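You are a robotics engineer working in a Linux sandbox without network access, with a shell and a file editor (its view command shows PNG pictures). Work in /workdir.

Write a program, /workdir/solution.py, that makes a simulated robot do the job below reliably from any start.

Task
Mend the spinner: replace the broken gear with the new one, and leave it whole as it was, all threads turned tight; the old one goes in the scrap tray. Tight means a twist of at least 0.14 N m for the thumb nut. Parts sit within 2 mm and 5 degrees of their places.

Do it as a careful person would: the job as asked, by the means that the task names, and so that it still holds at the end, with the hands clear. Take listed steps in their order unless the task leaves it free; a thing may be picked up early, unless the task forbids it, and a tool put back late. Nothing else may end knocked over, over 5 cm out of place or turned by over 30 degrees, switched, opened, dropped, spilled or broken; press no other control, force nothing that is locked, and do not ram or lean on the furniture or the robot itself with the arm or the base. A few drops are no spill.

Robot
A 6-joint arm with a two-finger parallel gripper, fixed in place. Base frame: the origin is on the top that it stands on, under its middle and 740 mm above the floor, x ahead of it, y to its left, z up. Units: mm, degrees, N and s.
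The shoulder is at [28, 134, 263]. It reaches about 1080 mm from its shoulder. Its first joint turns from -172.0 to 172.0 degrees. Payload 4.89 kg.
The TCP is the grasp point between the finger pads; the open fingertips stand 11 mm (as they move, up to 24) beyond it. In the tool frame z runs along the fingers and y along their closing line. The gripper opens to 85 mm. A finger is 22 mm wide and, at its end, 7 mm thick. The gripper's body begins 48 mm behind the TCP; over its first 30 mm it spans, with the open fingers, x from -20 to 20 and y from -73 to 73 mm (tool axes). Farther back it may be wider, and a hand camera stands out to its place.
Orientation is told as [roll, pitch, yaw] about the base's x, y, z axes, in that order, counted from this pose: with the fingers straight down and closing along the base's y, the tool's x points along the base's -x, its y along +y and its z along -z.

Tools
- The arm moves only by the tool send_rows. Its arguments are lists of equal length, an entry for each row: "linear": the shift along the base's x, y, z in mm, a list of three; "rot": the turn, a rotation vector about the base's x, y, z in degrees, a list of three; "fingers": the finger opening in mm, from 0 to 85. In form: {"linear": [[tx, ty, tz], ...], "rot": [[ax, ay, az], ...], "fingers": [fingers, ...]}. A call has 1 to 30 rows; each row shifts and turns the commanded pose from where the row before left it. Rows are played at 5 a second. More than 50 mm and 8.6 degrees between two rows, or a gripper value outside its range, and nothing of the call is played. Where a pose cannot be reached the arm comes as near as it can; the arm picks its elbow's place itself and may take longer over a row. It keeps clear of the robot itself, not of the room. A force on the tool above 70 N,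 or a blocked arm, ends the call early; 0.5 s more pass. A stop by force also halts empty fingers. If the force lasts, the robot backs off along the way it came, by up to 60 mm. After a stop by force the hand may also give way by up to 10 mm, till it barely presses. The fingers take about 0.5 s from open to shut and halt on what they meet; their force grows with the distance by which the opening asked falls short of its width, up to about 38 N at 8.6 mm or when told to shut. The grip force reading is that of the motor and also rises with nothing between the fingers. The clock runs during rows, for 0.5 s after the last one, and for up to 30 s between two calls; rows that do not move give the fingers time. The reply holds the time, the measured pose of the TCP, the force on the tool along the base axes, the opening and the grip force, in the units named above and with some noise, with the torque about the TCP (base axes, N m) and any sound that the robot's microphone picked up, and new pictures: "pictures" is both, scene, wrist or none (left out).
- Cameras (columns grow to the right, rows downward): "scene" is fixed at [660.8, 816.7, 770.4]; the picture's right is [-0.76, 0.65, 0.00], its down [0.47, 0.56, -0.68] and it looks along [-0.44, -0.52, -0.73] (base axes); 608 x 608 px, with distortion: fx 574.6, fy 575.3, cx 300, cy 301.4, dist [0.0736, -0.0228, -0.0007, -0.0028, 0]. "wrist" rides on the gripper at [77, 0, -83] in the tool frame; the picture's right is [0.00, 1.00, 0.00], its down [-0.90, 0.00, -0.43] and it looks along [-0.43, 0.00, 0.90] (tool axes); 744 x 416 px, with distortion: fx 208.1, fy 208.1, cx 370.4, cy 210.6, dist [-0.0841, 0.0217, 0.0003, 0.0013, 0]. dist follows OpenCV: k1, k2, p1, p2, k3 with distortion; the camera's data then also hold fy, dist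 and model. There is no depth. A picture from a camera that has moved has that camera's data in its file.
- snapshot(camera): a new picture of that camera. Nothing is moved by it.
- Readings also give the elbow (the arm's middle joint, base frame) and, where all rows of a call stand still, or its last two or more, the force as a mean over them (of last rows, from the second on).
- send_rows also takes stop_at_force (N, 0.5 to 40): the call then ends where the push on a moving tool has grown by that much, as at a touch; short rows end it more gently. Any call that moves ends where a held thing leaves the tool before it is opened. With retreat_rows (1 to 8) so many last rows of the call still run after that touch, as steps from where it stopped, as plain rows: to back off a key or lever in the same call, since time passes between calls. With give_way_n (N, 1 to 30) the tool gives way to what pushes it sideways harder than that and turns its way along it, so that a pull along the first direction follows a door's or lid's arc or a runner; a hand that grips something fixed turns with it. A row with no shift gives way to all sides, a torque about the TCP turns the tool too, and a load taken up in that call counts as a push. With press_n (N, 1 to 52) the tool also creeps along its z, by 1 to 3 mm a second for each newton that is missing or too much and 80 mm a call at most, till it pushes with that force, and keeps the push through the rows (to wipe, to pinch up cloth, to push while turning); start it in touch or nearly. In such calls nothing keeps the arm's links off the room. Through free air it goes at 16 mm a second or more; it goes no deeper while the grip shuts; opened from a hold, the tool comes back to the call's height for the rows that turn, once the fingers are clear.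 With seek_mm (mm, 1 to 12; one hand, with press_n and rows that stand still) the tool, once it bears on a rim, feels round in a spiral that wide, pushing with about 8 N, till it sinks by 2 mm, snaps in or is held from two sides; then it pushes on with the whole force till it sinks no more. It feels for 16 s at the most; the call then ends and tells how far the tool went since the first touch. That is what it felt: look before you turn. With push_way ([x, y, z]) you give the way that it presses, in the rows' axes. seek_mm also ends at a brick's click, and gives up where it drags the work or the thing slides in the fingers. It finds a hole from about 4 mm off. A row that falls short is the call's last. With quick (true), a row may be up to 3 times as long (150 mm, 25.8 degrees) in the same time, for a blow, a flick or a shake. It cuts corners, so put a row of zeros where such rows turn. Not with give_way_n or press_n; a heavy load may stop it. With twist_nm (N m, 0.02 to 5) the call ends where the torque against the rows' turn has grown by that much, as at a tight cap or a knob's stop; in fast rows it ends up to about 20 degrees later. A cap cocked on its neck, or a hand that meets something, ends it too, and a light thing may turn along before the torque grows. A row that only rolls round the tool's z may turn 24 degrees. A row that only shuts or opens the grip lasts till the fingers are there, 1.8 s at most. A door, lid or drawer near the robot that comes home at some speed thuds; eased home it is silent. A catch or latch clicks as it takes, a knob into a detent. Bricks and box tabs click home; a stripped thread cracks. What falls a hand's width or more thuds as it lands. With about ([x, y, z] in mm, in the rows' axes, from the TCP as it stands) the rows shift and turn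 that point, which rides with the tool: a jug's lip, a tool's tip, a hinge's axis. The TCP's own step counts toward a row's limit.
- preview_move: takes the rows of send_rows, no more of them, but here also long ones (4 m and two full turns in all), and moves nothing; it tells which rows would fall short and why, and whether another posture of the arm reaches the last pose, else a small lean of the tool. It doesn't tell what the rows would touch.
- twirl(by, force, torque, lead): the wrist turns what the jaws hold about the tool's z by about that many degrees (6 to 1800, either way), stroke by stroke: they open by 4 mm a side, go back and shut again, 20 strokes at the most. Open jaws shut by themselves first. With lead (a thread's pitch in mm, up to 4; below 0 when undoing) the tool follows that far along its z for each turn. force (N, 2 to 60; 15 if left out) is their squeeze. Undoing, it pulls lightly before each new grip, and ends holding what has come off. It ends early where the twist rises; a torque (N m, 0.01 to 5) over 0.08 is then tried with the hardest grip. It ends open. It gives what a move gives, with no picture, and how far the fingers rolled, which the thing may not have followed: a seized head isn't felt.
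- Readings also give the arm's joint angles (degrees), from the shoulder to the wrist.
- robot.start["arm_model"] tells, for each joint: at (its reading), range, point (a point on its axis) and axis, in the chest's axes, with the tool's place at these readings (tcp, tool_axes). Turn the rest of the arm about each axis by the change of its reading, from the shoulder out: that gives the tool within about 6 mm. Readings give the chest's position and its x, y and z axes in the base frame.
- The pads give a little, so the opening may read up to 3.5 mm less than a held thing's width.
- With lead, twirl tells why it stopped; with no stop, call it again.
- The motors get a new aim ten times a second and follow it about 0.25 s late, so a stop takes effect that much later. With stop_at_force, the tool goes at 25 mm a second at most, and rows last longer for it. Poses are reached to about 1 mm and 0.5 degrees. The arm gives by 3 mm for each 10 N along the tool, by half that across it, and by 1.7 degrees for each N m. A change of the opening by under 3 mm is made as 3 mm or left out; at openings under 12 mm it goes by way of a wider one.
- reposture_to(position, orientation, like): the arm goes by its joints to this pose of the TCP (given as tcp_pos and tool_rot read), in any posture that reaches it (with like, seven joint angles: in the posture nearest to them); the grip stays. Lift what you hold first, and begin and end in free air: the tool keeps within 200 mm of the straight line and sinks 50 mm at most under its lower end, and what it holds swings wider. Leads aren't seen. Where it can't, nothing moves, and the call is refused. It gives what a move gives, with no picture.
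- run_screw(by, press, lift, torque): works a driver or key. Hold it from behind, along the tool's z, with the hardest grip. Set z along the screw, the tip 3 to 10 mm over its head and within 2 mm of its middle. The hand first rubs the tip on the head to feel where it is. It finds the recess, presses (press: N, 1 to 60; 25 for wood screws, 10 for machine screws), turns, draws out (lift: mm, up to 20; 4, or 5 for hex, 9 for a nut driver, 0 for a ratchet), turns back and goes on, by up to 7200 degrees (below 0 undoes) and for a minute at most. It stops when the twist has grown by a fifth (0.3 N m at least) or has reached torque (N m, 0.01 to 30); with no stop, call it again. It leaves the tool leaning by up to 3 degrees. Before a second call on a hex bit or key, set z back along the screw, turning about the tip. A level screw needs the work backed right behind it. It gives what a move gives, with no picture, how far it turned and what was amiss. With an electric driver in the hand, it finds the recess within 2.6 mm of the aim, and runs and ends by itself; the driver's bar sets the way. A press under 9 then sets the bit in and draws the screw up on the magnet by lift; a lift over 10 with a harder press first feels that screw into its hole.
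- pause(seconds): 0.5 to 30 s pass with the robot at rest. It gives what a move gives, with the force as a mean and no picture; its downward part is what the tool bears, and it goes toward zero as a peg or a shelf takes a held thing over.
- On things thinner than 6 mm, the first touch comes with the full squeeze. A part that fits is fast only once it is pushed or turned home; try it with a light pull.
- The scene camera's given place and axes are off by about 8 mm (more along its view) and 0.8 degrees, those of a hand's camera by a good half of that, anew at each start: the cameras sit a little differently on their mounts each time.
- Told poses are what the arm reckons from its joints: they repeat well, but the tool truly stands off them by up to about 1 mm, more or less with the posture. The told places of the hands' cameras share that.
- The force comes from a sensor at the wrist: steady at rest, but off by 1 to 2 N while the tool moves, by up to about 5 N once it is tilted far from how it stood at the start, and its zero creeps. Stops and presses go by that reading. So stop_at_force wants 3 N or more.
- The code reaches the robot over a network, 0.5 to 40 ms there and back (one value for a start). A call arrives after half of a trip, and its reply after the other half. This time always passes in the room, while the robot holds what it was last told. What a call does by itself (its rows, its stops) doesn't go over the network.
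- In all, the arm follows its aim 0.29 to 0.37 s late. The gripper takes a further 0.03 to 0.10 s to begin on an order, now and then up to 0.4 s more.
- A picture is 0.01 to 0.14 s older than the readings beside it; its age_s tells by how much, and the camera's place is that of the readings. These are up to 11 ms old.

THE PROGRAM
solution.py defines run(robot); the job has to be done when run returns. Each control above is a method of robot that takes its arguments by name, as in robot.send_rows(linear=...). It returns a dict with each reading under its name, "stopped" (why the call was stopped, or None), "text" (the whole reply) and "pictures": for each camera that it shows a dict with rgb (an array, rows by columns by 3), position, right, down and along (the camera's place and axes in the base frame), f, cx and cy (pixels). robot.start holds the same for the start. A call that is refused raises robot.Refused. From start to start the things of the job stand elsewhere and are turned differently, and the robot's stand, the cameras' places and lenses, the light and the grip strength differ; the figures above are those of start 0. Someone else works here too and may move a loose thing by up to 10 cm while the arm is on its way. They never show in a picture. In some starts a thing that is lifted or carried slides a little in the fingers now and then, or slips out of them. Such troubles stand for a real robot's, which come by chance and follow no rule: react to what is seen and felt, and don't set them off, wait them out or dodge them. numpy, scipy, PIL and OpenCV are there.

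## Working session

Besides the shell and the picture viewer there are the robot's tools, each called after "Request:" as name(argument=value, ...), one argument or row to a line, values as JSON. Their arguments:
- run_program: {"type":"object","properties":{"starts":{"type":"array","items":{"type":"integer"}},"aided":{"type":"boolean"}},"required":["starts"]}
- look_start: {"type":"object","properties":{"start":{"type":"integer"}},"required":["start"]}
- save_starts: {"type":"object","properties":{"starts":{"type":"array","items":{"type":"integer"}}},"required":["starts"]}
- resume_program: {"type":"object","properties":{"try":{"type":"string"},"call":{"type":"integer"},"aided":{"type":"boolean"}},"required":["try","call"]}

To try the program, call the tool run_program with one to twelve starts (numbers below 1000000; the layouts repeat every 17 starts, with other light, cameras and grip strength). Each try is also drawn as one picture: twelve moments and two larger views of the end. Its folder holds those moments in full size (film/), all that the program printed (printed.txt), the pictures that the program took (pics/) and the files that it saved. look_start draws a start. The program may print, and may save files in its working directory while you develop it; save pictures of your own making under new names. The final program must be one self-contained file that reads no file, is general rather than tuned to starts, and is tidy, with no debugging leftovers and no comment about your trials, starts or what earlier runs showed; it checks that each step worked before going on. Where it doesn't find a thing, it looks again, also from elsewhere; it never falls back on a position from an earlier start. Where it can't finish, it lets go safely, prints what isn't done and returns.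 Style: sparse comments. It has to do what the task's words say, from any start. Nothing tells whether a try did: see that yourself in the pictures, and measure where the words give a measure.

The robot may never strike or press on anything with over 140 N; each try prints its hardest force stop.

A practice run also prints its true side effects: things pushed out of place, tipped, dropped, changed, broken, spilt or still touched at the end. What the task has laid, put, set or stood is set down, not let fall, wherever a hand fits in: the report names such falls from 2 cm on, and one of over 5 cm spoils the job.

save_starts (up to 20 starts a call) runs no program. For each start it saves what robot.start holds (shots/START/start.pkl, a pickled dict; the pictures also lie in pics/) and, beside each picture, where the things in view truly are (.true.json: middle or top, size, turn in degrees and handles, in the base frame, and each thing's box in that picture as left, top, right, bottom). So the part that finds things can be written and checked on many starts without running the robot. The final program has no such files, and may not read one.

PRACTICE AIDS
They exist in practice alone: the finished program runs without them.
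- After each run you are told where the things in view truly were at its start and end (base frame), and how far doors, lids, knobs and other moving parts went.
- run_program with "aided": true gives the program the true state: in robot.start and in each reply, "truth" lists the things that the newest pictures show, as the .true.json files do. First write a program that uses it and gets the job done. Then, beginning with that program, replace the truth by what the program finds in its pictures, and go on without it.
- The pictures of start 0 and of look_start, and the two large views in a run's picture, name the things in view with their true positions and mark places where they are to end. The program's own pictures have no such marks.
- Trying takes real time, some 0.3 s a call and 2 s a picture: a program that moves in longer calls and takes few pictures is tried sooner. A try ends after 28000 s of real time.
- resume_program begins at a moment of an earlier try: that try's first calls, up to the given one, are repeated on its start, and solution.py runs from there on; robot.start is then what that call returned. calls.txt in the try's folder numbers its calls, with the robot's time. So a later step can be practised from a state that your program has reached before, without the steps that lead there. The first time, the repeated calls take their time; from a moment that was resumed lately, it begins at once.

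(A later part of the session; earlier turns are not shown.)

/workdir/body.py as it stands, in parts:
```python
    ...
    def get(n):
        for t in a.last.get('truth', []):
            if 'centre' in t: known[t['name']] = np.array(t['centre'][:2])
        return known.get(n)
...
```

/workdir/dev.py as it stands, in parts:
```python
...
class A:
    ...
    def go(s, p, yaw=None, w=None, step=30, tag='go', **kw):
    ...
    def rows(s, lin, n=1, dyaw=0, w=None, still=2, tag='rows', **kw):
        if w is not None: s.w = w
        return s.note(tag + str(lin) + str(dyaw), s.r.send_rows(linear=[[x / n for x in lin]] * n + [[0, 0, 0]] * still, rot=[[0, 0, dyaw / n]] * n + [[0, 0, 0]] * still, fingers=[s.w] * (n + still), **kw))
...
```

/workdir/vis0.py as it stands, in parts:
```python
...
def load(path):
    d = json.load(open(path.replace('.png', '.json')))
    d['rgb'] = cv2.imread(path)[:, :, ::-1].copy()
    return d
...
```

View /workdir/pics/m_w.png

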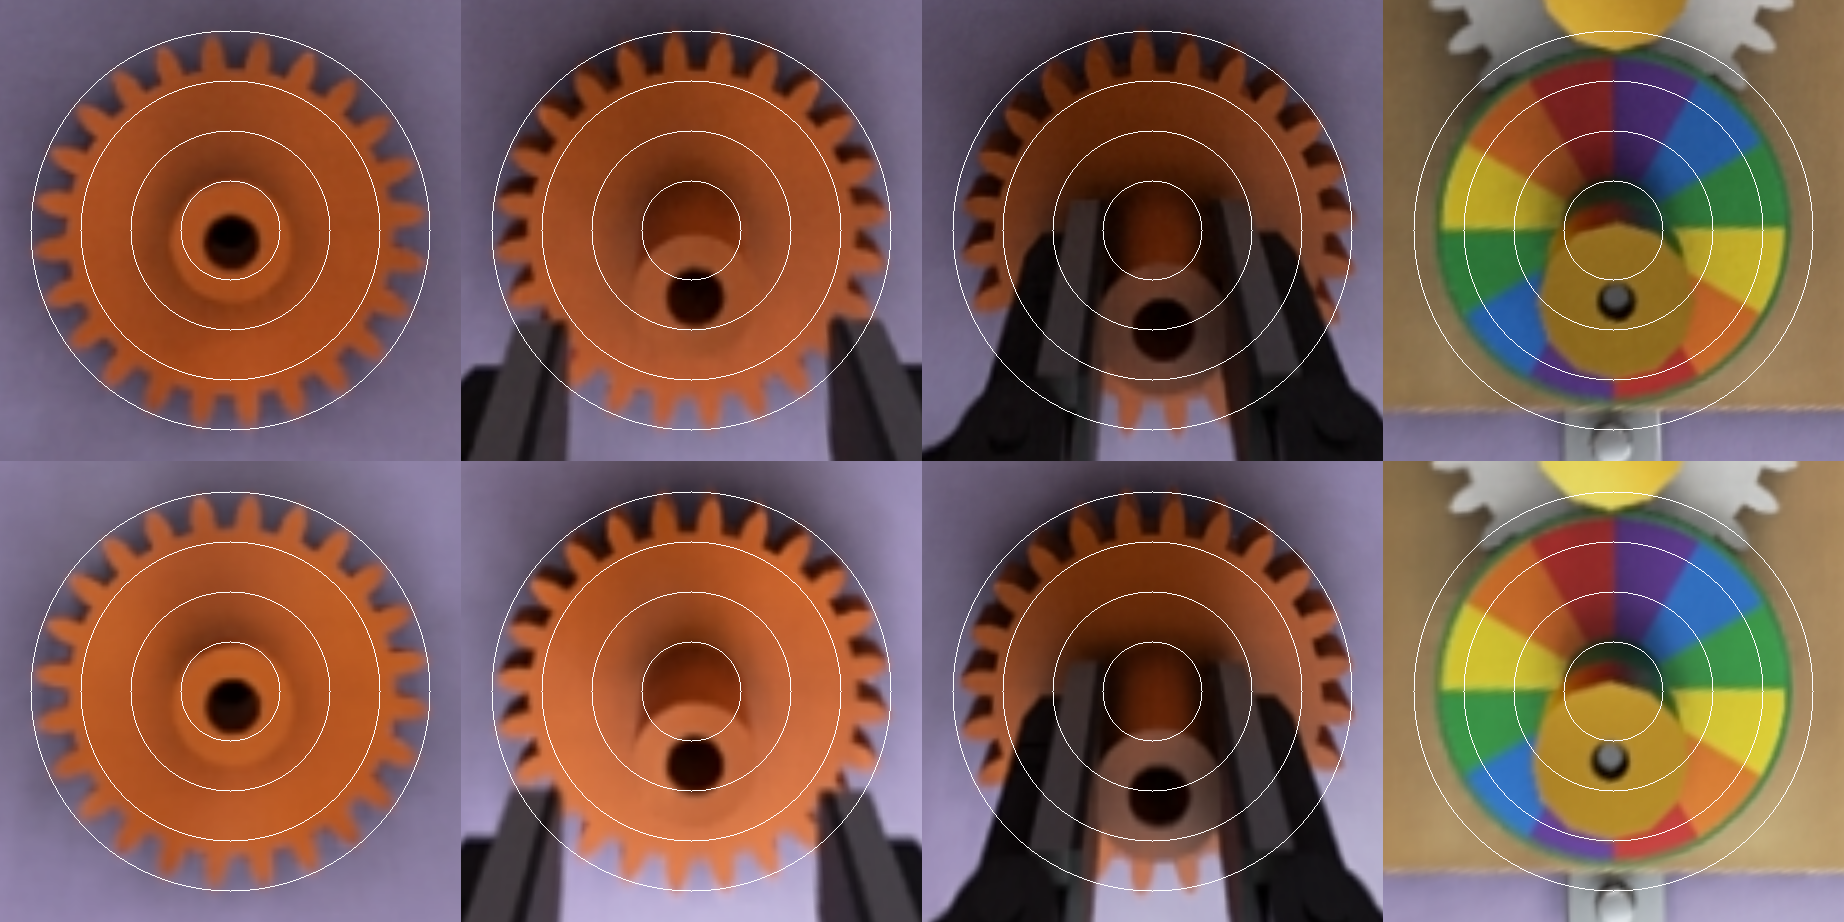

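```bash
cd /workdir
python3 - <<'E'
import pickle, glob, numpy as np, cv2
ims=[]
for d in sorted(glob.glob('runs/00[2-8]_start0')):
    try: L=pickle.load(open(d+'/log.pkl','rb'))
    except Exception as e: print(d,e); continue
    for i,(tag,r) in enumerate(L):
        if 'wrist' in r.get('pictures',{}):
            im=r['pictures']['wrist']['rgb'][170:340,285:455].copy(); im=cv2.resize(im,None,fx=1.4,fy=1.4,interpolation=cv2.INTER_CUBIC)
            cv2.putText(im,'%s:%d z%.0f w%.0f'%(d[5:8],i,r['tcp_pos'][2],r['gripper_width']),(2,12),0,.45,(255,255,0),1); ims.append(im)
print(len(ims))
ims=ims[:48]
while len(ims)%8: ims.append(ims[0]*0)
cv2.imwrite('pics/m_w.png',np.vstack([np.hstack(ims[i:i+8]) for i in range(0,len(ims),8)])[:,:,::-1])
E
```

```text
74
```

View /workdir/pics/m_w.png

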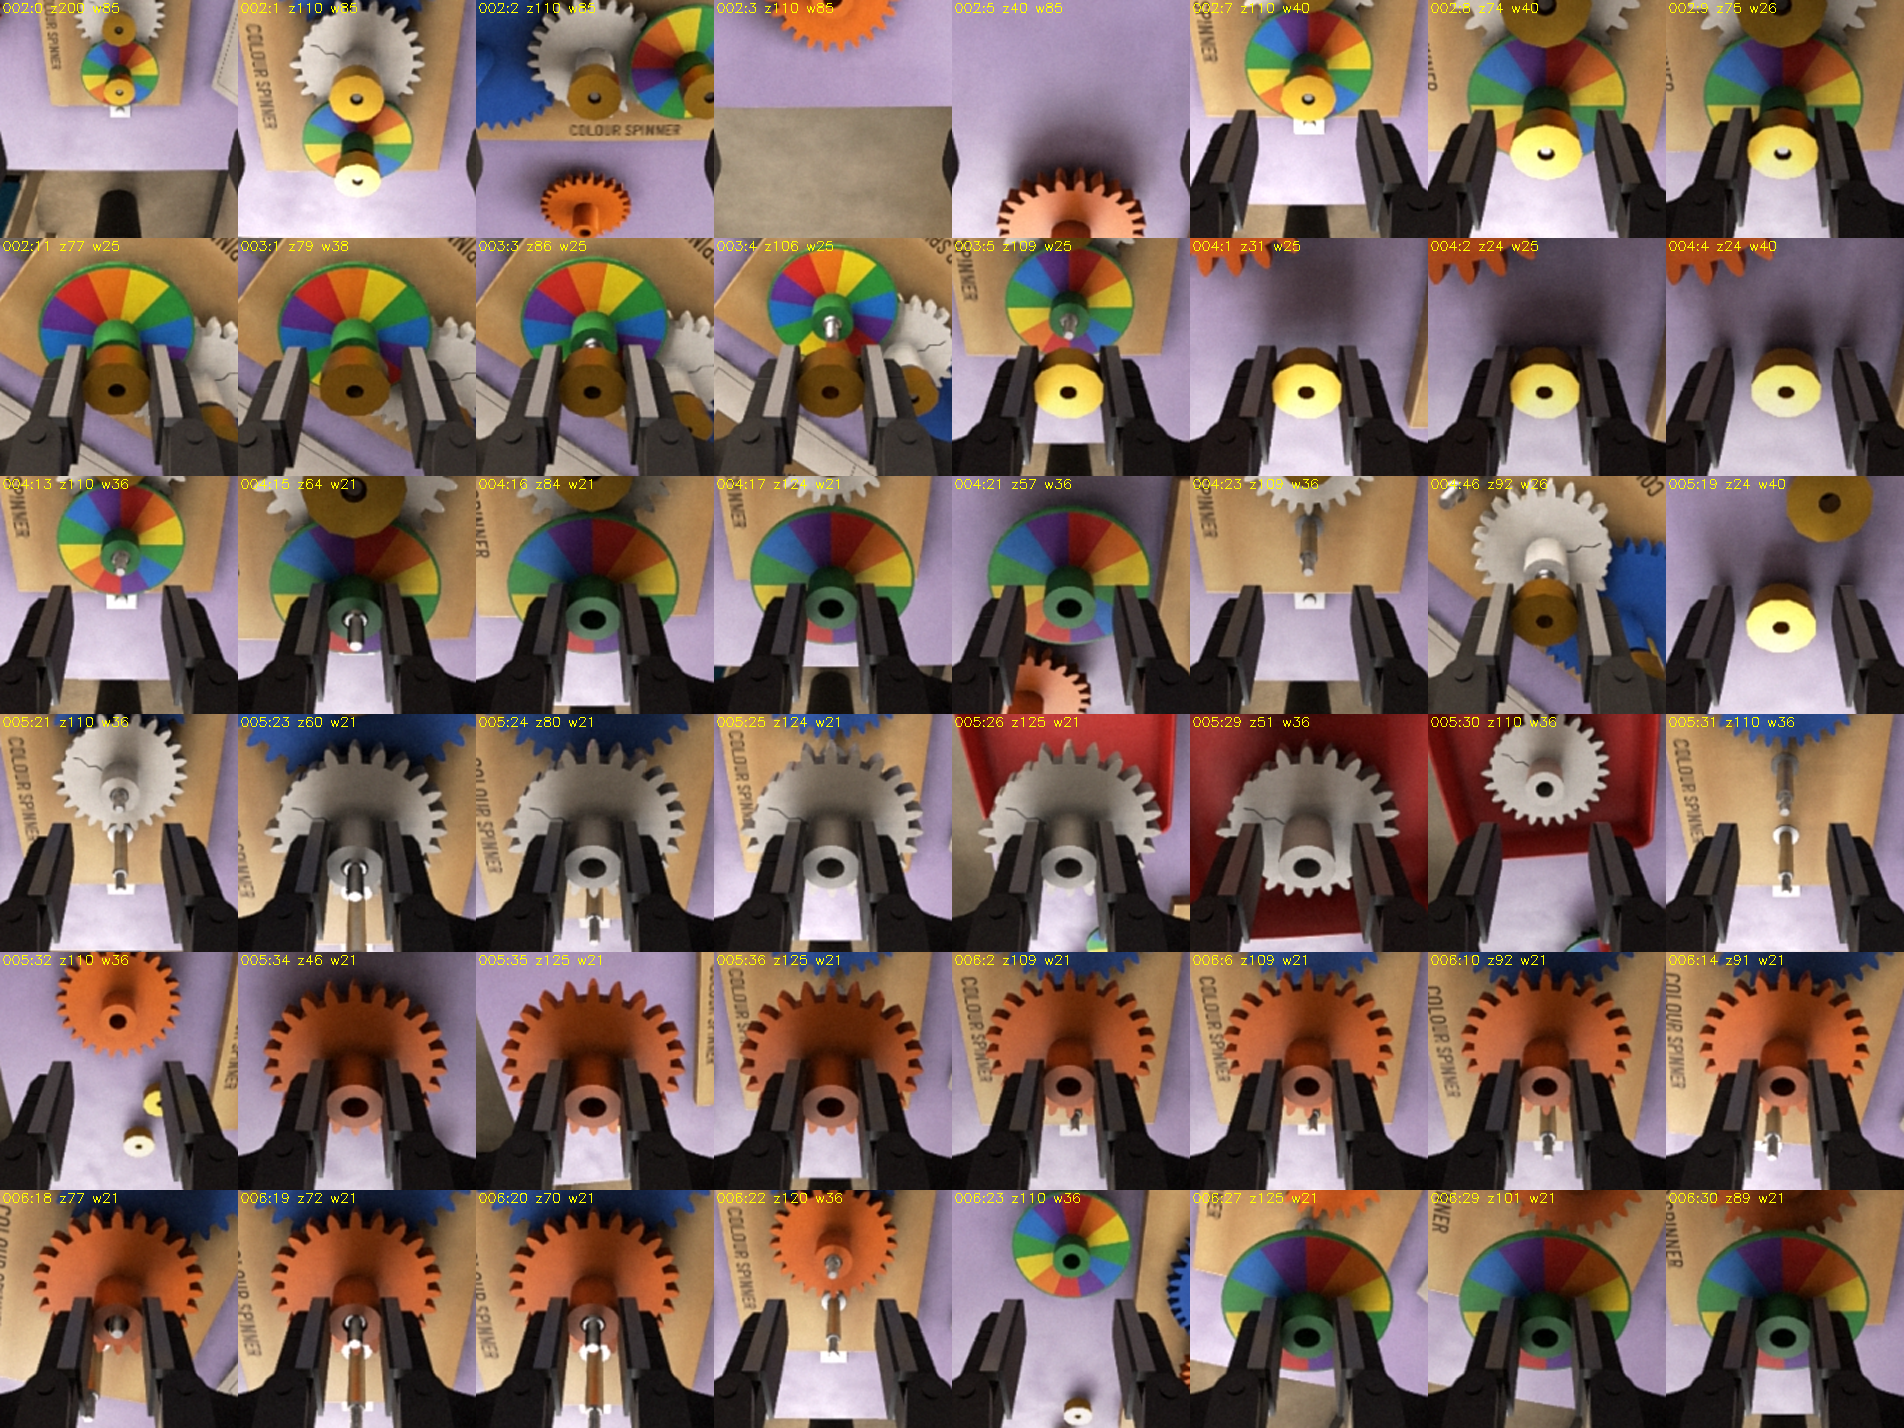

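```bash
cd /workdir; cat > body.py <<'E'

def run(robot):
    a = A(robot); Z=[0,0,0]
    known = {}
    def get(n):
        for t in a.last.get('truth', []):
            if 'centre' in t: known[t['name']] = np.array(t['centre'][:2])
        return known.get(n)
    m = get('broken gear'); c=get('crank gear'); u = get('colour wheel') - c; u = u / np.linalg.norm(u)
    psi = np.degrees(np.arctan2(u[1], u[0]))
    p = a.last['tcp_pos']
    a.go([p[0], p[1], max(p[2], 330)], None)
    a.go(list(c)+[330], psi, step=45)
    a.go(list(c)+[125], psi, step=45, w=40)
    g=get('new gear'); p=np.array(a.last['tcp_pos'])
    for dy in (0,-30,-60,-90,-120,30,60,90):
        r=robot.preview_move(linear=[[g[0]-p[0],g[1]-p[1],0],[0,0,-80]],rot=[[0,0,dy],Z],fingers=[40,40])
        print(dy,{k:v for k,v in r.items() if k!='text'} if dy==0 else '', r['text'][:260])
    a.go(list(c)+[79], psi, step=10)
    t0=a.last['wrist_torque'][2]
    a.rows(Z,w=10)
    T=[]
    for i in range(12):
        r=robot.send_rows(linear=[Z]*3,rot=[[0,0,-1.5],Z,Z],fingers=[10]*3); T.append((r['tool_rot'][2],round(r['wrist_torque'][2]-t0,2)))
        if abs(T[-1][1])>0.22: break
    a.last=r
    a.rows(Z,w=40)
    a.go(list(c)+[125], psi)
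    print(T)
E
cat dev.py body.py | sed 's/^        print(len(s.log).*$/        pass/' > solution.py
```

```text
(no output)
```

Request:
run_program(
  starts=[9,15],
  aided=true,
)

```text
start 9: the program ran to its end; ended at 15 s after 16 calls; force stops 0; side effects: none; picture: runs/010_start9/film.png
truly, at the start (base frame, mm): crank gear middle [315.0, -428.0, 33.0], turned -45.0 degrees; new gear middle [64.0, -337.0, 19.0], turned 104.0 degrees; colour wheel middle [405.0, -518.0, 33.0], turned -45.0 degrees; thumb nut middle [315.0, -428.0, 59.0], turned -45.0 degrees; thumb nut middle [366.0, -479.0, 59.0], turned -45.0 degrees; thumb nut middle [405.0, -518.0, 59.0], turned -45.0 degrees; broken gear middle [366.0, -479.0, 33.0], turned -45.0 degrees; scrap tray top [198.0, -240.0, 4.0], turned -41.0 degrees; leaflet middle [446.0, -179.0, 133.0], turned -34.0 degrees; scrap tray middle [198.0, -240.0, 15.0], turned -41.0 degrees
truly, at the end (base frame, mm): crank gear middle [315.0, -428.0, 33.0], turned -45.0 degrees; new gear middle [64.0, -337.0, 19.0], turned 104.0 degrees; colour wheel middle [405.0, -518.0, 33.0], turned -45.0 degrees; thumb nut middle [315.0, -428.0, 59.0], turned -45.0 degrees; thumb nut middle [366.0, -479.0, 59.0], turned -45.0 degrees; thumb nut middle [405.0, -518.0, 59.0], turned -45.0 degrees; broken gear middle [366.0, -479.0, 33.0], turned -45.0 degrees; scrap tray middle [198.0, -240.0, 15.0], turned -41.0 degrees; leaflet middle [446.0, -179.0, 133.0], turned -34.0 degrees
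0, 'tilt': 0, 'foot_top_z': [52.0, 66.0]}, {'name': 'broken gear', 'centre': [366.0, -479.0, 33.0], 'size': [78.0, 78.0, 38.0], 'yaw': -45.0, 'tilt': 0, 'foot_top_z': [14.0, 52.0]}, {'name': 'scrap tray', 'top': [198.0, -240.0, 4.0], 'size': [124.0, 114.0], 'yaw': -41.0}, {'name': 'scrap tray', 'centre': [198.0, -240.0, 15.0], 'size': [130.0, 120.0, 30.0], 'yaw': -41.0, 'tilt': 0, 'foot_top_z': [0.0, 30.0]}, {'name': 'leaflet', 'centre': [446.0, -179.0, 133.0], 'size': [420.0, 193.0, 265.0], 'yaw': -34.0, 'tilt': 0, 'foot_top_z': [0.0, 265.0]}], 'pictures': {}} would fall short: row 1, 2 (row 1: the arm would meet the robot's body; short by 35.0 mm and 0.0 degrees; no clear posture reaches the last pose from here; it does with the tool turned by [-11.0, 11.0, 0.0] degrees about the base axes)
-30  would fall short: row 1, 2 (row 1: the arm would meet the robot's body; short by 35.0 mm and 4.0 degrees; no clear posture reaches the last pose from here; it does with the tool turned by [-4.0, 14.0, 0.0] degrees about the base axes)
-60  would fall short: row 1, 2 (row 1: the arm would meet the robot's body; short by 35.0 mm and 8.0 degrees; no clear posture reaches the last pose from here; it does with the tool turned by [4.0, 14.0, 0.0] degrees about the base axes)
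-90  would fall short: row 1, 2 (row 1: the arm would meet the robot's body; short by 34.0 mm and 11.0 degrees; no clear posture reaches the last pose from here; it does with the tool turned by [11.0, 11.0, 0.0] degrees about the base axes)
-120  would fall short: row 1, 2 (row 1: the arm would meet the robot's body; short by 35.0 mm and 16.0 degrees; no clear posture reaches the last pose from here; it does with the tool turned by [14.0, 4.0, 0.0] degrees about the base axes)
30  would fall short: row 1, 2 (row 1: the arm would meet the robot's body; short by 36.0 mm and 4.0 degrees; no clear posture reaches the last pose from here; it does with the tool turned by [-8.0, 13.0, 0.0] degrees about the base axes)
60  would fall short: row 1, 2 (row 1: the arm would meet the robot's body; short by 37.0 mm and 8.0 degrees; no clear posture reaches the last pose from here; it does with the tool turned by [-4.0, 14.0, 0.0] degrees about the base axes)
90  would fall short: row 1, 2 (row 1: the arm would meet the robot's body; short by 37.0 mm and 12.0 degrees; no clear posture reaches the last pose from here; it does with the tool turned by [-11.0, 11.0, 0.0] degrees about the base axes)
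[(-46.1, 0.23)]

start 15: the program ran to its end; ended at 14 s after 16 calls; force stops 0; side effects: none; picture: runs/010_start15/film.png
truly, at the start (base frame, mm): crank gear middle [30.0, 575.0, 33.0], turned 90.0 degrees; new gear middle [194.0, 330.0, 19.0], turned 118.0 degrees; colour wheel middle [30.0, 703.0, 33.0], turned 90.0 degrees; thumb nut middle [30.0, 575.0, 59.0], turned 90.0 degrees; thumb nut middle [30.0, 648.0, 59.0], turned 90.0 degrees; thumb nut middle [30.0, 703.0, 59.0], turned 90.0 degrees; broken gear middle [30.0, 648.0, 33.0], turned 90.0 degrees; scrap tray top [31.0, 402.0, 4.0], turned -70.0 degrees; scrap tray middle [31.0, 402.0, 15.0], turned -70.0 degrees; leaflet middle [-252.0, 505.0, 133.0], turned 82.0 degrees
truly, at the end (base frame, mm): crank gear middle [30.0, 575.0, 33.0], turned 90.0 degrees; new gear middle [194.0, 330.0, 19.0], turned 118.0 degrees; colour wheel middle [30.0, 703.0, 33.0], turned 90.0 degrees; thumb nut middle [30.0, 575.0, 59.0], turned 90.0 degrees; thumb nut middle [30.0, 648.0, 59.0], turned 90.0 degrees; thumb nut middle [30.0, 703.0, 59.0], turned 90.0 degrees; broken gear middle [30.0, 648.0, 33.0], turned 90.0 degrees; scrap tray top [31.0, 402.0, 4.0], turned -70.0 degrees; scrap tray middle [31.0, 402.0, 15.0], turned -70.0 degrees; leaflet middle [-252.0, 505.0, 133.0], turned 82.0 degrees
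0 {'stopped': None, 'every row is in reach': '', 'truth': [{'name': 'crank gear', 'centre': [30.0, 575.0, 33.0], 'size': [114.0, 114.0, 38.0], 'yaw': 90.0, 'tilt': 0, 'foot_top_z': [14.0, 52.0]}, {'name': 'new gear', 'centre': [194.0, 330.0, 19.0], 'size': [78.0, 78.0, 38.0], 'yaw': 118.0, 'tilt': 0, 'foot_top_z': [0.0, 38.0]}, {'name': 'colour wheel', 'centre': [30.0, 703.0, 33.0], 'size': [72.0, 72.0, 38.0], 'yaw': 90.0, 'tilt': 0, 'foot_top_z': [14.0, 52.0]}, {'name': 'thumb nut', 'centre': [30.0, 575.0, 59.0], 'size': [26.0, 26.0, 14.0], 'yaw': 90.0, 'tilt': 0, 'foot_top_z': [52.0, 66.0]}, {'name': 'thumb nut', 'centre': [30.0, 648.0, 59.0], 'size': [26.0, 26.0, 14.0], 'yaw': 90.0, 'tilt': 0, 'foot_top_z': [52.0, 66.0]}, {'name': 'thumb nut', 'centre': [30.0, 703.0, 59.0], 'size': [26.0, 26.0, 14.0], 'yaw': 90.0, 'tilt': 0, 'foot_top_z': [52.0, 66.0]}, {'name': 'broken gear', 'centre': [30.0, 648.0, 33.0], 'size': [78.0, 78.0, 38.0], 'yaw': 90.0, 'tilt': 0, 'foot_top_z': [14.0, 52.0]}, {'name': 'scrap tray', 'top': [31.0, 402.0, 4.0], 'size': [124.0, 114.0], 'yaw': -70.0}, {'name': 'scrap tray', 'centre': [31.0, 402.0, 15.0], 'size': [130.0, 120.0, 30.0], 'yaw': -70.0, 'tilt': 0, 'foot_top_z': [0.0, 30.0]}, {'name': 'leaflet', 'centre': [-252.0, 505.0, 133.0], 'size': [420.0, 193.0, 265.0], 'yaw': 82.0, 'tilt': 0, 'foot_top_z': [0.0, 265.0]}], 'pictures': {}} every row is in reach
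-30  every row is in reach
-60  every row is in reach
-90  every row is in reach
-120  every row is in reach
30  every row is in reach
60  every row is in reach
90  every row is in reach
[(88.8, 0.25)]
```

```bash
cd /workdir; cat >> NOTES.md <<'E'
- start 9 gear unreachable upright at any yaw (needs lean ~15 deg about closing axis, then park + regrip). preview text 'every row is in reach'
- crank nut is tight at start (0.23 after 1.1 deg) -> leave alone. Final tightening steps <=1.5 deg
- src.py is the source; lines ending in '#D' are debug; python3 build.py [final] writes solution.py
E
cat > build.py <<'E'
import sys
src=open('/workdir/src.py').read()
if 'final' in sys.argv:
    out=''.join(l for l in src.splitlines(True) if not l.rstrip().endswith('#D'))
else:
    out=src+open('/workdir/devtail.py').read()
compile(out,'solution.py','exec')
open('/workdir/solution.py','w').write(out)
print(len(out.splitlines()),'lines')
E
cat > devtail.py <<'E'


import pickle, traceback
_LOG = []; _TXT = []
def dbg(*a):
    _TXT.append('   # ' + ' '.join(np.array2string(x, precision=2, suppress_small=True) if isinstance(x, np.ndarray) else ('%.2f' % x if isinstance(x, (float, np.floating)) else str(x)) for x in a))
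class _Rec:
    def __init__(s, r): s._r = r; s.start = r.start; s.Refused = r.Refused; s.n = 0
    def __getattr__(s, name):
        def f(**kw):
            rep = getattr(s._r, name)(**kw); s.n += 1
            opt = {k: v for k, v in kw.items() if k not in ('linear', 'rot', 'fingers')}
            t = '%d %s' % (s.n, name[:7])
            if 'linear' in kw: t += ' n%d d%s r%s f%s' % (len(kw['linear']), np.round(np.sum(kw['linear'], 0), 1).tolist(), np.round(np.sum(kw['rot'], 0), 1).tolist(), kw['fingers'][-1])
            t += ' %s' % (opt or '')
            if 'tcp_pos' in rep: t += ' -> t%s p%s r%s F%s T%s w%s' % (rep['clock'], list(rep['tcp_pos']), list(rep['tool_rot']), list(rep.get('mean force', rep['force'])), rep['wrist_torque'][2], rep['gripper_width'])
            else: t += ' -> ' + rep['text'][:90]
            if rep['stopped']: t += ' STOP ' + rep['stopped'][:170]
            extra = [k for k in rep if k not in ('stopped', 'text', 'clock', 'tcp_pos', 'tool_rot', 'force', 'mean force', 'wrist_torque', 'gripper_width', 'gripper_force', 'joint angles', 'elbow', 'pictures', 'truth', 'chest position', 'chest axes', 'every row is in reach') and not k.startswith('joints allow')]
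            if 'tcp_pos' in rep and extra: t += ' EXTRA ' + str({k: rep[k] for k in extra})[:200]
            _TXT.append(t.replace('np.float64', ''))
            _LOG.append((s.n, name, kw, rep))
            return rep
        return f
_run = run
def run(robot):
    try: _run(_Rec(robot))
    except Exception:
        _TXT.append(traceback.format_exc()); print(traceback.format_exc()[-600:])
    open('trace.txt', 'w').write('\n'.join(_TXT) + '\n')
    pickle.dump(_LOG, open('log.pkl', 'wb'))
E
cat > src.py <<'E'
"""Mends the colour spinner: swaps its broken gear for the new one."""
from dataclasses import dataclass

import cv2
import numpy as np
from scipy.ndimage import distance_transform_edt, map_coordinates
from scipy.optimize import least_squares
from scipy.signal import fftconvolve
from scipy.spatial.transform import Rotation

# The spinner, in mm over the table.
AXLE_SPANS = np.array([0.0, 72.6, 127.2])
GEAR_SEAT, NUT_SEAT, THREAD_START, STUD_TOP, NUT_TOP = 14.0, 52.0, 58.0, 64.0, 66.0
TRAY_FLOOR, TRAY_RIM = 4.0, 30.0
TIGHT = 0.22

# The hand.
CAMERA_MOUNT = np.array([76.6, 0.0, -82.6])
FINGERTIP, PINCH, FINGER_HALF = 24.4, 13.0, 11.0
OPEN, SHUT = 40.0, 10.0
WRIST_RANGE = 160.0
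TRAVEL, HIGH = 130.0, 340.0
DOWN = np.diag([-1.0, 1.0, -1.0])


class Trouble(Exception):
    """A step did not work."""


class Lost(Trouble):
    """The part has left the fingers."""


class Slid(Trouble):
    """The part is still held, but has to be taken anew."""


@dataclass
class Shape:
    height: float    # of the top, over the foot
    face: float      # of the wide face, over the foot
    radius: float
    bore: float      # radius
    width: float     # between the fingers
    tips: float      # of the gripping fingertips, over the foot
    marks: int = 0   # teeth or colour sectors on the face


NUT = Shape(height=14, face=14, radius=13, bore=3.3, width=25.3, tips=2.2)
GEAR = Shape(height=38, face=16, radius=39, bore=5, width=20.6, tips=20.5, marks=24)
WHEEL = Shape(height=38, face=22, radius=36, bore=5, width=20.6, tips=25, marks=12)


@dataclass
class Part:
    name: str
    shape: Shape
    colour: str
    xy: np.ndarray
    foot: float = 0.0
    phase: float = 0.0


def unit(degrees):
    a = np.radians(degrees)
    return np.stack([np.cos(a), np.sin(a)], -1)


def bearing(xy):
    return np.degrees(np.arctan2(xy[1], xy[0]))


def wrap(angle, period=360.0):
    return (angle + period / 2) % period - period / 2


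def at(xy, z):
    xy = np.asarray(xy, float)
    return np.concatenate([xy, np.broadcast_to(z, xy.shape[:-1])[..., None]], -1)


def apart(a, b):
    return np.linalg.norm(a - b, axis=-1)


def attitude(yaw, lean=0.0):
    return Rotation.from_euler('xyz', [0, lean, yaw], degrees=True)


# ---------------------------------------------------------------- pictures

class View:
    """A picture and the pose of the camera that took it."""

    def __init__(self, reply, camera, correction=np.zeros(6)):
        self.data = data = reply['pictures'][camera]
        self.rgb = np.float32(data['rgb']) / 255
        self.told_axes = Rotation.from_matrix(np.column_stack([data['right'], data['down'], data['along']]))
        self.told_place = np.array(data['position'], float)
        if camera == 'wrist':
            turn = Rotation.from_euler('xyz', reply['tool_rot'], degrees=True)
            self.told_place = reply['tcp_pos'] + turn.apply(DOWN @ CAMERA_MOUNT)
        self.correct(correction)

    def correct(self, correction):
        self.place = self.told_place + self.told_axes.apply(correction[:3])
        self.axes = (self.told_axes * Rotation.from_rotvec(correction[3:], degrees=True)).as_matrix()

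    def pixels(self, points):
        data = self.data
        q = (points - self.place) @ self.axes
        depth = np.maximum(q[..., 2], 1e-3)
        x, y = q[..., 0] / depth, q[..., 1] / depth
        k1, k2, p1, p2, k3 = data['dist']
        r2 = np.minimum(x * x + y * y, (1.2 * np.hypot(data['cx'], data['cy']) / data['f']) ** 2)
        gain = 1 + r2 * (k1 + r2 * (k2 + r2 * k3))
        x, y = np.clip(x, -9, 9), np.clip(y, -9, 9)
        return np.stack([data['cx'] + data['f'] * (x * gain + 2 * p1 * x * y + p2 * (r2 + 2 * x * x)),
                         data['cy'] + data['fy'] * (y * gain + 2 * p2 * x * y + p1 * (r2 + 2 * y * y))], -1)

    def colours(self, points):
        uv = np.float32(self.pixels(points))
        return cv2.remap(self.rgb, uv[..., 0], uv[..., 1], cv2.INTER_LINEAR)

    def plan(self, centre, z, half, step):
        """The picture laid on the level z, and the place of each of its cells."""
        line = np.arange(-half, half + step / 2, step)
        xy = np.stack(np.meshgrid(line, line), -1) + centre
        return self.colours(at(xy, z)), xy

    def carry(self, xy, z, to_z):
        """Where the line of sight through a point meets another level."""
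        return self.place[:2] + (xy - self.place[:2]) * (self.place[2] - to_z) / (self.place[2] - z)


def hsv(image):
    return np.moveaxis(cv2.cvtColor(image, cv2.COLOR_RGB2HSV), -1, 0)


def tinted(image, colour):
    low, high, least = {'blue': (198, 234, 0.38), 'orange': (11, 29, 0.62),
                        'red': (345, 371, 0.5), 'brass': (28, 66, 0.45)}[colour]
    hue, saturation, value = hsv(image)
    return np.float32(((hue - low) % 360 < high - low) & (saturation > least) & (value > 0.1))


def chroma(image):
    return image / (image.sum(-1, keepdims=True) + 1e-3)


def ring_mean(image, step, inner, outer, turns=0):
    line = np.arange(-int(outer / step), int(outer / step) + 1) * step
    z = line[None] + 1j * line[:, None]
    ring = (abs(z) >= inner) & (abs(z) <= outer)
    kernel = ring / ring.sum()
    return fftconvolve(image, kernel * np.exp(1j * turns * np.angle(z)) if turns else kernel, 'same')


def best(score, xy, allowed=True):
    score = np.where(allowed, score, -np.inf)
    cell = np.unravel_index(np.argmax(score), score.shape)
    return xy[cell], score[cell]


def rainbow(image, step):
    """High at the middle of a disc round which the hue runs twice."""
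    hue, saturation, value = hsv(image)
    even = np.interp(hue, [0, 24, 52, 130, 215, 275, 360], np.arange(7) * np.pi / 3)
    return abs(ring_mean(np.exp(1j * even) * (saturation > 0.38) * (value > 0.1), step, 14, 33, turns=-2))


def find_spinner(view, centre, half):
    """The three axles, roughly, or None."""
    step = 2.5
    image, xy = view.plan(centre, 28, half, step)
    blue = tinted(image, 'blue')
    crank = ring_mean(blue, step, 15, 48) - ring_mean(blue, step, 66, 80)
    cells = np.argwhere(crank > max(0.3, 0.6 * crank.max()))
    if not len(cells):
        return None
    ways = unit(np.arange(0, 360, 2.0))

    def along(score, span):
        spots = cells[:, None] + ways[None, :, ::-1] * span / step
        return map_coordinates(score, np.moveaxis(spots, -1, 0), order=1)

    # The leaflet's drawings have an orange gear in the middle; the real one is white.
    drawn = along(ring_mean(tinted(image, 'orange'), step, 0, 22), AXLE_SPANS[1])
    score = crank[tuple(cells.T)][:, None] * along(rainbow(image, step), AXLE_SPANS[2]) * (1 - 2 * drawn)
    cell, way = np.unravel_index(np.argmax(score), score.shape)
    dbg('spinner', score.max(), xy[tuple(cells[cell])], bearing(ways[way]))  #D
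    if score.max() < 0.1:
        return None
    return xy[tuple(cells[cell])] + np.outer(AXLE_SPANS, ways[way])


def find_hole(view, near, z, radius, reach, stud=False):
    """The middle of a hole in a level face, or None. A hole with a stud in it is told from brass by colour."""
    def shade(image):
        return image[..., 0] - image[..., 2] if stud else image[..., :2].mean(-1)

    step = 0.4
    image, xy = view.plan(near, z, reach + 13, step)
    if stud:
        brass = tinted(image, 'brass')
        score = ring_mean(brass, step, 5, 12) - 0.5 * ring_mean(brass, step, 0, 2.5)
    else:
        light = np.log(shade(image) + 0.03)
        score = (ring_mean(light, step, radius + 1, radius + 4) - ring_mean(light, step, 0, radius - 1)
                 - 2 * abs(ring_mean(light, step, radius + 1, radius + 4, turns=1)))
    centre, _ = best(score, xy, apart(xy, near) <= reach)
    for _ in range(3):
        image, xy = view.plan(centre, z, radius + 4, 0.2)
        level, r = shade(image), apart(xy, centre)
        face = np.median(level[(r > radius + 1.5) & (r < radius + 4)])
        depth = face - np.percentile(level[r < radius - 1], 30)
        if face < 0.05 or depth < 0.25 * face:
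            return None
        weight = np.clip(2.5 * (face - level) / depth - 0.75, 0, 1) * (r < radius + 2)
        centre = np.tensordot(weight, xy) / weight.sum()
    size = np.sqrt(weight.sum() * 0.04 / np.pi)
    filled = weight[r < radius - 1].mean()
    dbg('hole', centre, 'off', centre - near, 'size', size, 'fill', filled, 'contrast', depth / face, 'face', face)  #D
    return centre if abs(size - radius) < 0.9 and filled > 0.7 and apart(centre, near) < reach + 1 else None


def find_phase(view, part):
    """How the teeth or sectors of a part are turned."""
    shape, angles = part.shape, np.arange(360.0)

    def ring(radii):
        return view.colours(at(part.xy + np.multiply.outer(radii, unit(angles)), part.foot + shape.face))

    if shape is WHEEL:
        band = ring(np.arange(24, 33.0)).mean(0)
        signal = apart(np.roll(band, 1, 0), np.roll(band, -1, 0))
    else:
        signal = -apart(ring(np.arange(34.5, 38)), np.median(ring(np.arange(26, 31.0)), (0, 1))).mean(0)
    wave = np.mean(signal * np.exp(1j * shape.marks * np.radians(angles)))
    dbg('phase', part.name, np.degrees(np.angle(wave)) / shape.marks, 'strength', abs(wave) / signal.std())  #D
    return np.degrees(np.angle(wave)) / shape.marks


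def find_tray(view, centre, half):
    """The tray's rim as a turned rectangle (middle, sides, angle), or None."""
    step = 2.0
    image, xy = view.plan(centre, TRAY_RIM, half, step)
    red = cv2.morphologyEx(np.uint8(tinted(image, 'red')), cv2.MORPH_OPEN, np.ones((3, 3)))
    outlines, _ = cv2.findContours(red, cv2.RETR_EXTERNAL, cv2.CHAIN_APPROX_NONE)
    if not outlines:
        return None
    outline = max(outlines, key=cv2.contourArea)[:, 0]
    middle, sides, angle = cv2.minAreaRect(np.float32(xy[outline[:, 1], outline[:, 0]]))
    dbg('tray', np.array(middle), np.array(sides), angle)  #D
    return (np.array(middle), np.array(sides), angle) if min(sides) > 70 else None


def calibrate(views, axles):
    """Fits the hand camera's mount and the axles to the nuts' holes. Gives both and the misfit in pixels."""
    guess = np.r_[np.zeros(6), axles.ravel()]
    for reach in (20, 6, 3):
        seen = []
        for view in views:
            for index, axle in enumerate(guess[6:].reshape(3, 2)):
                hole = find_hole(view, axle, NUT_TOP, NUT.bore - 0.2, reach, stud=True)
                if hole is not None:
                    seen.append((view, index, view.pixels(at(hole, NUT_TOP))))
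        if len(seen) < 2 * len(views):
            return None, None, np.inf

        def misfit(x):
            for view in views:
                view.correct(x[:6])
            tops = at(x[6:].reshape(3, 2), NUT_TOP)
            spans = np.linalg.norm(np.diff(tops, axis=0), axis=1) - np.diff(AXLE_SPANS)
            return np.concatenate([view.pixels(tops[index]) - uv for view, index, uv in seen]
                                  + [x[:3] / 30, x[3:6] / 3, spans / 2])

        guess = least_squares(misfit, guess, loss='cauchy', f_scale=reach / 8).x
        error = np.percentile(abs(misfit(guess)), 80)
    dbg('calibration', guess, len(seen), 'err', error, 'max', abs(misfit(guess)).max())  #D
    return guess[:6], guess[6:].reshape(3, 2), error


# ---------------------------------------------------------------- the arm

class Arm:
    """Sends rows, and keeps track of the commanded pose that they start from."""

    def __init__(self, robot):
        self.robot, self.now = robot, robot.start
        self.aim, self.aim_turn = self.position, self.turn
        self.opening = 85.0

    @property
    def position(self):
        return np.array(self.now['tcp_pos'], float)

    @property
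    def turn(self):
        return Rotation.from_euler('xyz', self.now['tool_rot'], degrees=True)

    @property
    def wrist(self):
        return self.now['joint angles'][-1]

    @property
    def yaw(self):
        """The tool's yaw, counted on through whole turns."""
        rough = self.now['joint angles'][0] - self.wrist
        return rough + wrap(self.now['tool_rot'][2] - rough)

    @property
    def force(self):
        return np.array(self.now.get('mean force', self.now['force']), float)

    @property
    def twist(self):
        return self.now['wrist_torque'][2]

    @property
    def width(self):
        return self.now['gripper_width']

    def play(self, shifts=(), turns=None, still=2, **options):
        """Plays rows, then stands still. Tells why the call was stopped, if it was."""
        shifts = np.reshape(shifts, (-1, 3))
        turns = np.zeros_like(shifts) if turns is None else turns
        rest = np.zeros((still, 3))
        self.now = self.robot.send_rows(linear=np.vstack([shifts, rest]).tolist(),
                                        rot=np.vstack([turns, rest]).tolist(),
                                        fingers=[self.opening] * (len(shifts) + still), **options)
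        if self.now['stopped'] or 'press_n' in options:
            self.aim, self.aim_turn = self.position, self.turn
        else:
            self.aim = self.aim + shifts.sum(0)
            for turn in turns:
                self.aim_turn = Rotation.from_rotvec(turn, degrees=True) * self.aim_turn
        return self.now['stopped']

    def path(self, position, yaw, lean, shares):
        _, lean_now, yaw_now = self.aim_turn.as_euler('xyz', degrees=True)
        yaw_now = self.yaw + wrap(yaw_now - self.yaw)
        poses = [self.aim_turn] + [attitude(yaw_now + s * (yaw - yaw_now), lean_now + s * (lean - lean_now))
                                   for s in shares]
        turns = [(b * a.inv()).as_rotvec(degrees=True) for a, b in zip(poses, poses[1:])]
        return np.outer(np.diff(shares, prepend=0), position - self.aim), np.array(turns)

    def reaches(self, position, yaw, lean=0.0, sink=0.0):
        shifts, turns = self.path(position, yaw, lean, np.array([0.25, 0.5, 0.75, 1]))
        reply = self.robot.preview_move(linear=shifts.tolist() + [[0, 0, -float(sink)]],
                                        rot=turns.tolist() + [[0, 0, 0]], fingers=[self.opening] * 5)
        return 'fall short' not in reply['text']

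    def go(self, position, yaw=None, lean=None, pace=30.0, **options):
        """Moves through free air, easing in and out."""
        lean_now = self.now['tool_rot'][1]
        yaw = self.yaw if yaw is None else yaw
        lean = (lean_now if abs(lean_now) > 5 else 0.0) if lean is None else lean
        swing = np.hypot(yaw - self.yaw, lean - lean_now)
        count = int(np.ceil(1.5 * max(apart(position, self.aim) / pace, swing / 8, 0.1)))
        share = np.arange(1, count + 1) / count
        shifts, turns = self.path(position, yaw, lean, share ** 2 * (3 - 2 * share))
        for first in range(0, count, 28):
            rows = slice(first, first + 28)
            last = first + 28 >= count
            stopped = self.play(shifts[rows], turns[rows], 2 * last, **(options if last else {}))
            if stopped:
                raise Trouble('a move was stopped: ' + stopped)
        self.aim += 0.3 * (self.position - self.aim)
        self.aim_turn = Rotation.from_rotvec(0.3 * (self.turn * self.aim_turn.inv()).as_rotvec()) * self.aim_turn

    def rise(self, z, **options):
        self.go(at(self.aim[:2], z), pace=20, **options)

    def centre(self, xy, point):
        """Brings a point that rides with the tool over xy, as closely as the arm can settle."""
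        for _ in range(4):
            miss = xy - (self.position + self.turn.apply(point))[:2]
            if np.hypot(*miss) < 0.45:
                return
            self.play([at(0.8 * miss, 0)])

    def sink(self, z, force=5.0, slow=6.0):
        """Feels down to z, slowly over the last stretch. True if something was met."""
        drop = self.aim[2] - z
        slow = min(slow, drop)
        quick, gentle = min(int(np.ceil((drop - slow) / 5)), 12), int(np.clip(slow, 1, 14))
        steps = [(drop - slow) / max(quick, 1)] * quick + [slow / gentle] * gentle
        return bool(self.play(np.outer(steps, [0, 0, -1]), stop_at_force=force))

    def roll(self, angle, pace=23.0, still=1, **options):
        count = int(np.clip(np.ceil(abs(angle) / pace), 1, 28))
        return self.play(np.zeros((count, 3)), np.tile([0, 0, angle / count], (count, 1)), still, **options)

    def fingers(self, opening, **options):
        self.opening = opening
        self.play(still=3, **options)


# ---------------------------------------------------------------- the job

class Job:
    def __init__(self, robot):
        self.robot, self.arm = robot, Arm(robot)
        self.correction = np.zeros(6)
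        self.heading = 0.0
        self.axles = self.table = self.aside = self.tray = None
        self.parts = []
        self.held = self.hold = self.hold_phase = None

    # ---- looking

    def wrist_view(self):
        if 'wrist' not in self.arm.now['pictures']:
            self.arm.play(still=1, pictures='wrist')
        return View(self.arm.now, 'wrist', self.correction)

    def scene_view(self):
        return View(self.robot.snapshot(camera='scene'), 'scene')

    def travel(self, position, yaw=None, lean=0.0, **options):
        """Goes up, across and down."""
        arm = self.arm
        level = max(TRAVEL, position[2])
        if arm.aim[2] < TRAVEL - 8:
            arm.rise(TRAVEL)
        pace = 20 if self.held else 45
        yaw = self.heading if yaw is None else yaw
        if position[2] < TRAVEL - 8:
            arm.go(at(position[:2], level), yaw, lean, pace)
        arm.go(position, yaw, lean, pace, **options)

    def look(self, xy, z=TRAVEL, ahead=20.0):
        """A view from above, with xy a little ahead of the point under the camera."""
        for yaw in self.heading + np.array([0, 45, -45, 90, -90]):
            position = at(xy + (CAMERA_MOUNT[0] - ahead) * unit(yaw), z)
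            if self.arm.reaches(position, yaw):
                self.travel(position, yaw, pictures='wrist')
                return self.wrist_view()
        if ahead > 250:
            raise Trouble('a place cannot be looked at')
        return self.look(xy + 50 * (self.axles[1] - xy) / max(apart(self.axles[1], xy), 50), z, ahead + 50)

    def bare(self, image):
        return (apart(chroma(image), chroma(self.table)) < 0.04) & (image.sum(-1) > 0.35 * self.table.sum())

    def search(self, view, part, near, reach):
        """Where a loose part shows in a view, or None."""
        shape, step = part.shape, 1.0 if reach < 200 else 2.0
        z = part.foot + shape.face
        image, xy = view.plan(near, z, reach + shape.radius + 14, step)
        if shape is WHEEL:
            score = 1.3 * rainbow(image, step)
        else:
            if part.colour == 'white':
                _, saturation, value = hsv(image)
                mask = np.float32((saturation < 0.35) & (value > 0.25) & ~self.bare(image))
            else:
                mask = tinted(image, part.colour)
            score = (ring_mean(mask, step, shape.bore + 1, 0.85 * shape.radius)
                     - ring_mean(mask, step, shape.radius + 4, shape.radius + 10))
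        allowed = apart(xy, near) <= reach
        if shape is NUT:
            others = [(p.xy, p.foot + NUT.face) for p in self.parts if p.shape is NUT and p is not part]
            for other, height in others + [(self.axles[0], NUT_TOP)]:
                allowed &= apart(xy, view.carry(other, height, z)) > 16
        found, score = best(score, xy, allowed)
        dbg('search', part.name, found, score)  #D
        return found if score > 0.45 else None

    def locate(self, part):
        """Finds a loose part: where it was last, then around there, then anywhere."""
        def clues():
            yield part.xy
            yield self.search(self.look(part.xy, 260, 40), part, part.xy, 180)
            self.arm.rise(HIGH)
            yield self.search(self.scene_view(), part, self.axles[1], 500)
            for way in (180, 90, 270, 0):
                spot = self.axles[1] + 60 * self.aside + 150 * unit(self.heading + way)
                yield self.search(self.look(spot, HIGH), part, spot, 300)

        for near in clues():
            for _ in range(2 if near is not None else 0):
                view = self.look(near)
                found = self.search(view, part, near, 130)
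                if found is None:
                    break
                if apart(found, near) < 25:
                    part.xy = found
                    return view
                near = found
        raise Trouble('the %s was not found' % part.name)

    def bore(self, part, reach, near=None):
        near = at(part.xy, part.foot + part.shape.height) if near is None else near
        return find_hole(self.wrist_view(), near[:2], near[2], part.shape.bore, reach)

    def spot_spinner(self):
        arm = self.arm
        axles = find_spinner(View(arm.now, 'scene'), np.zeros(2), 950)
        arm.rise(max(HIGH, arm.aim[2]))
        if axles is None:
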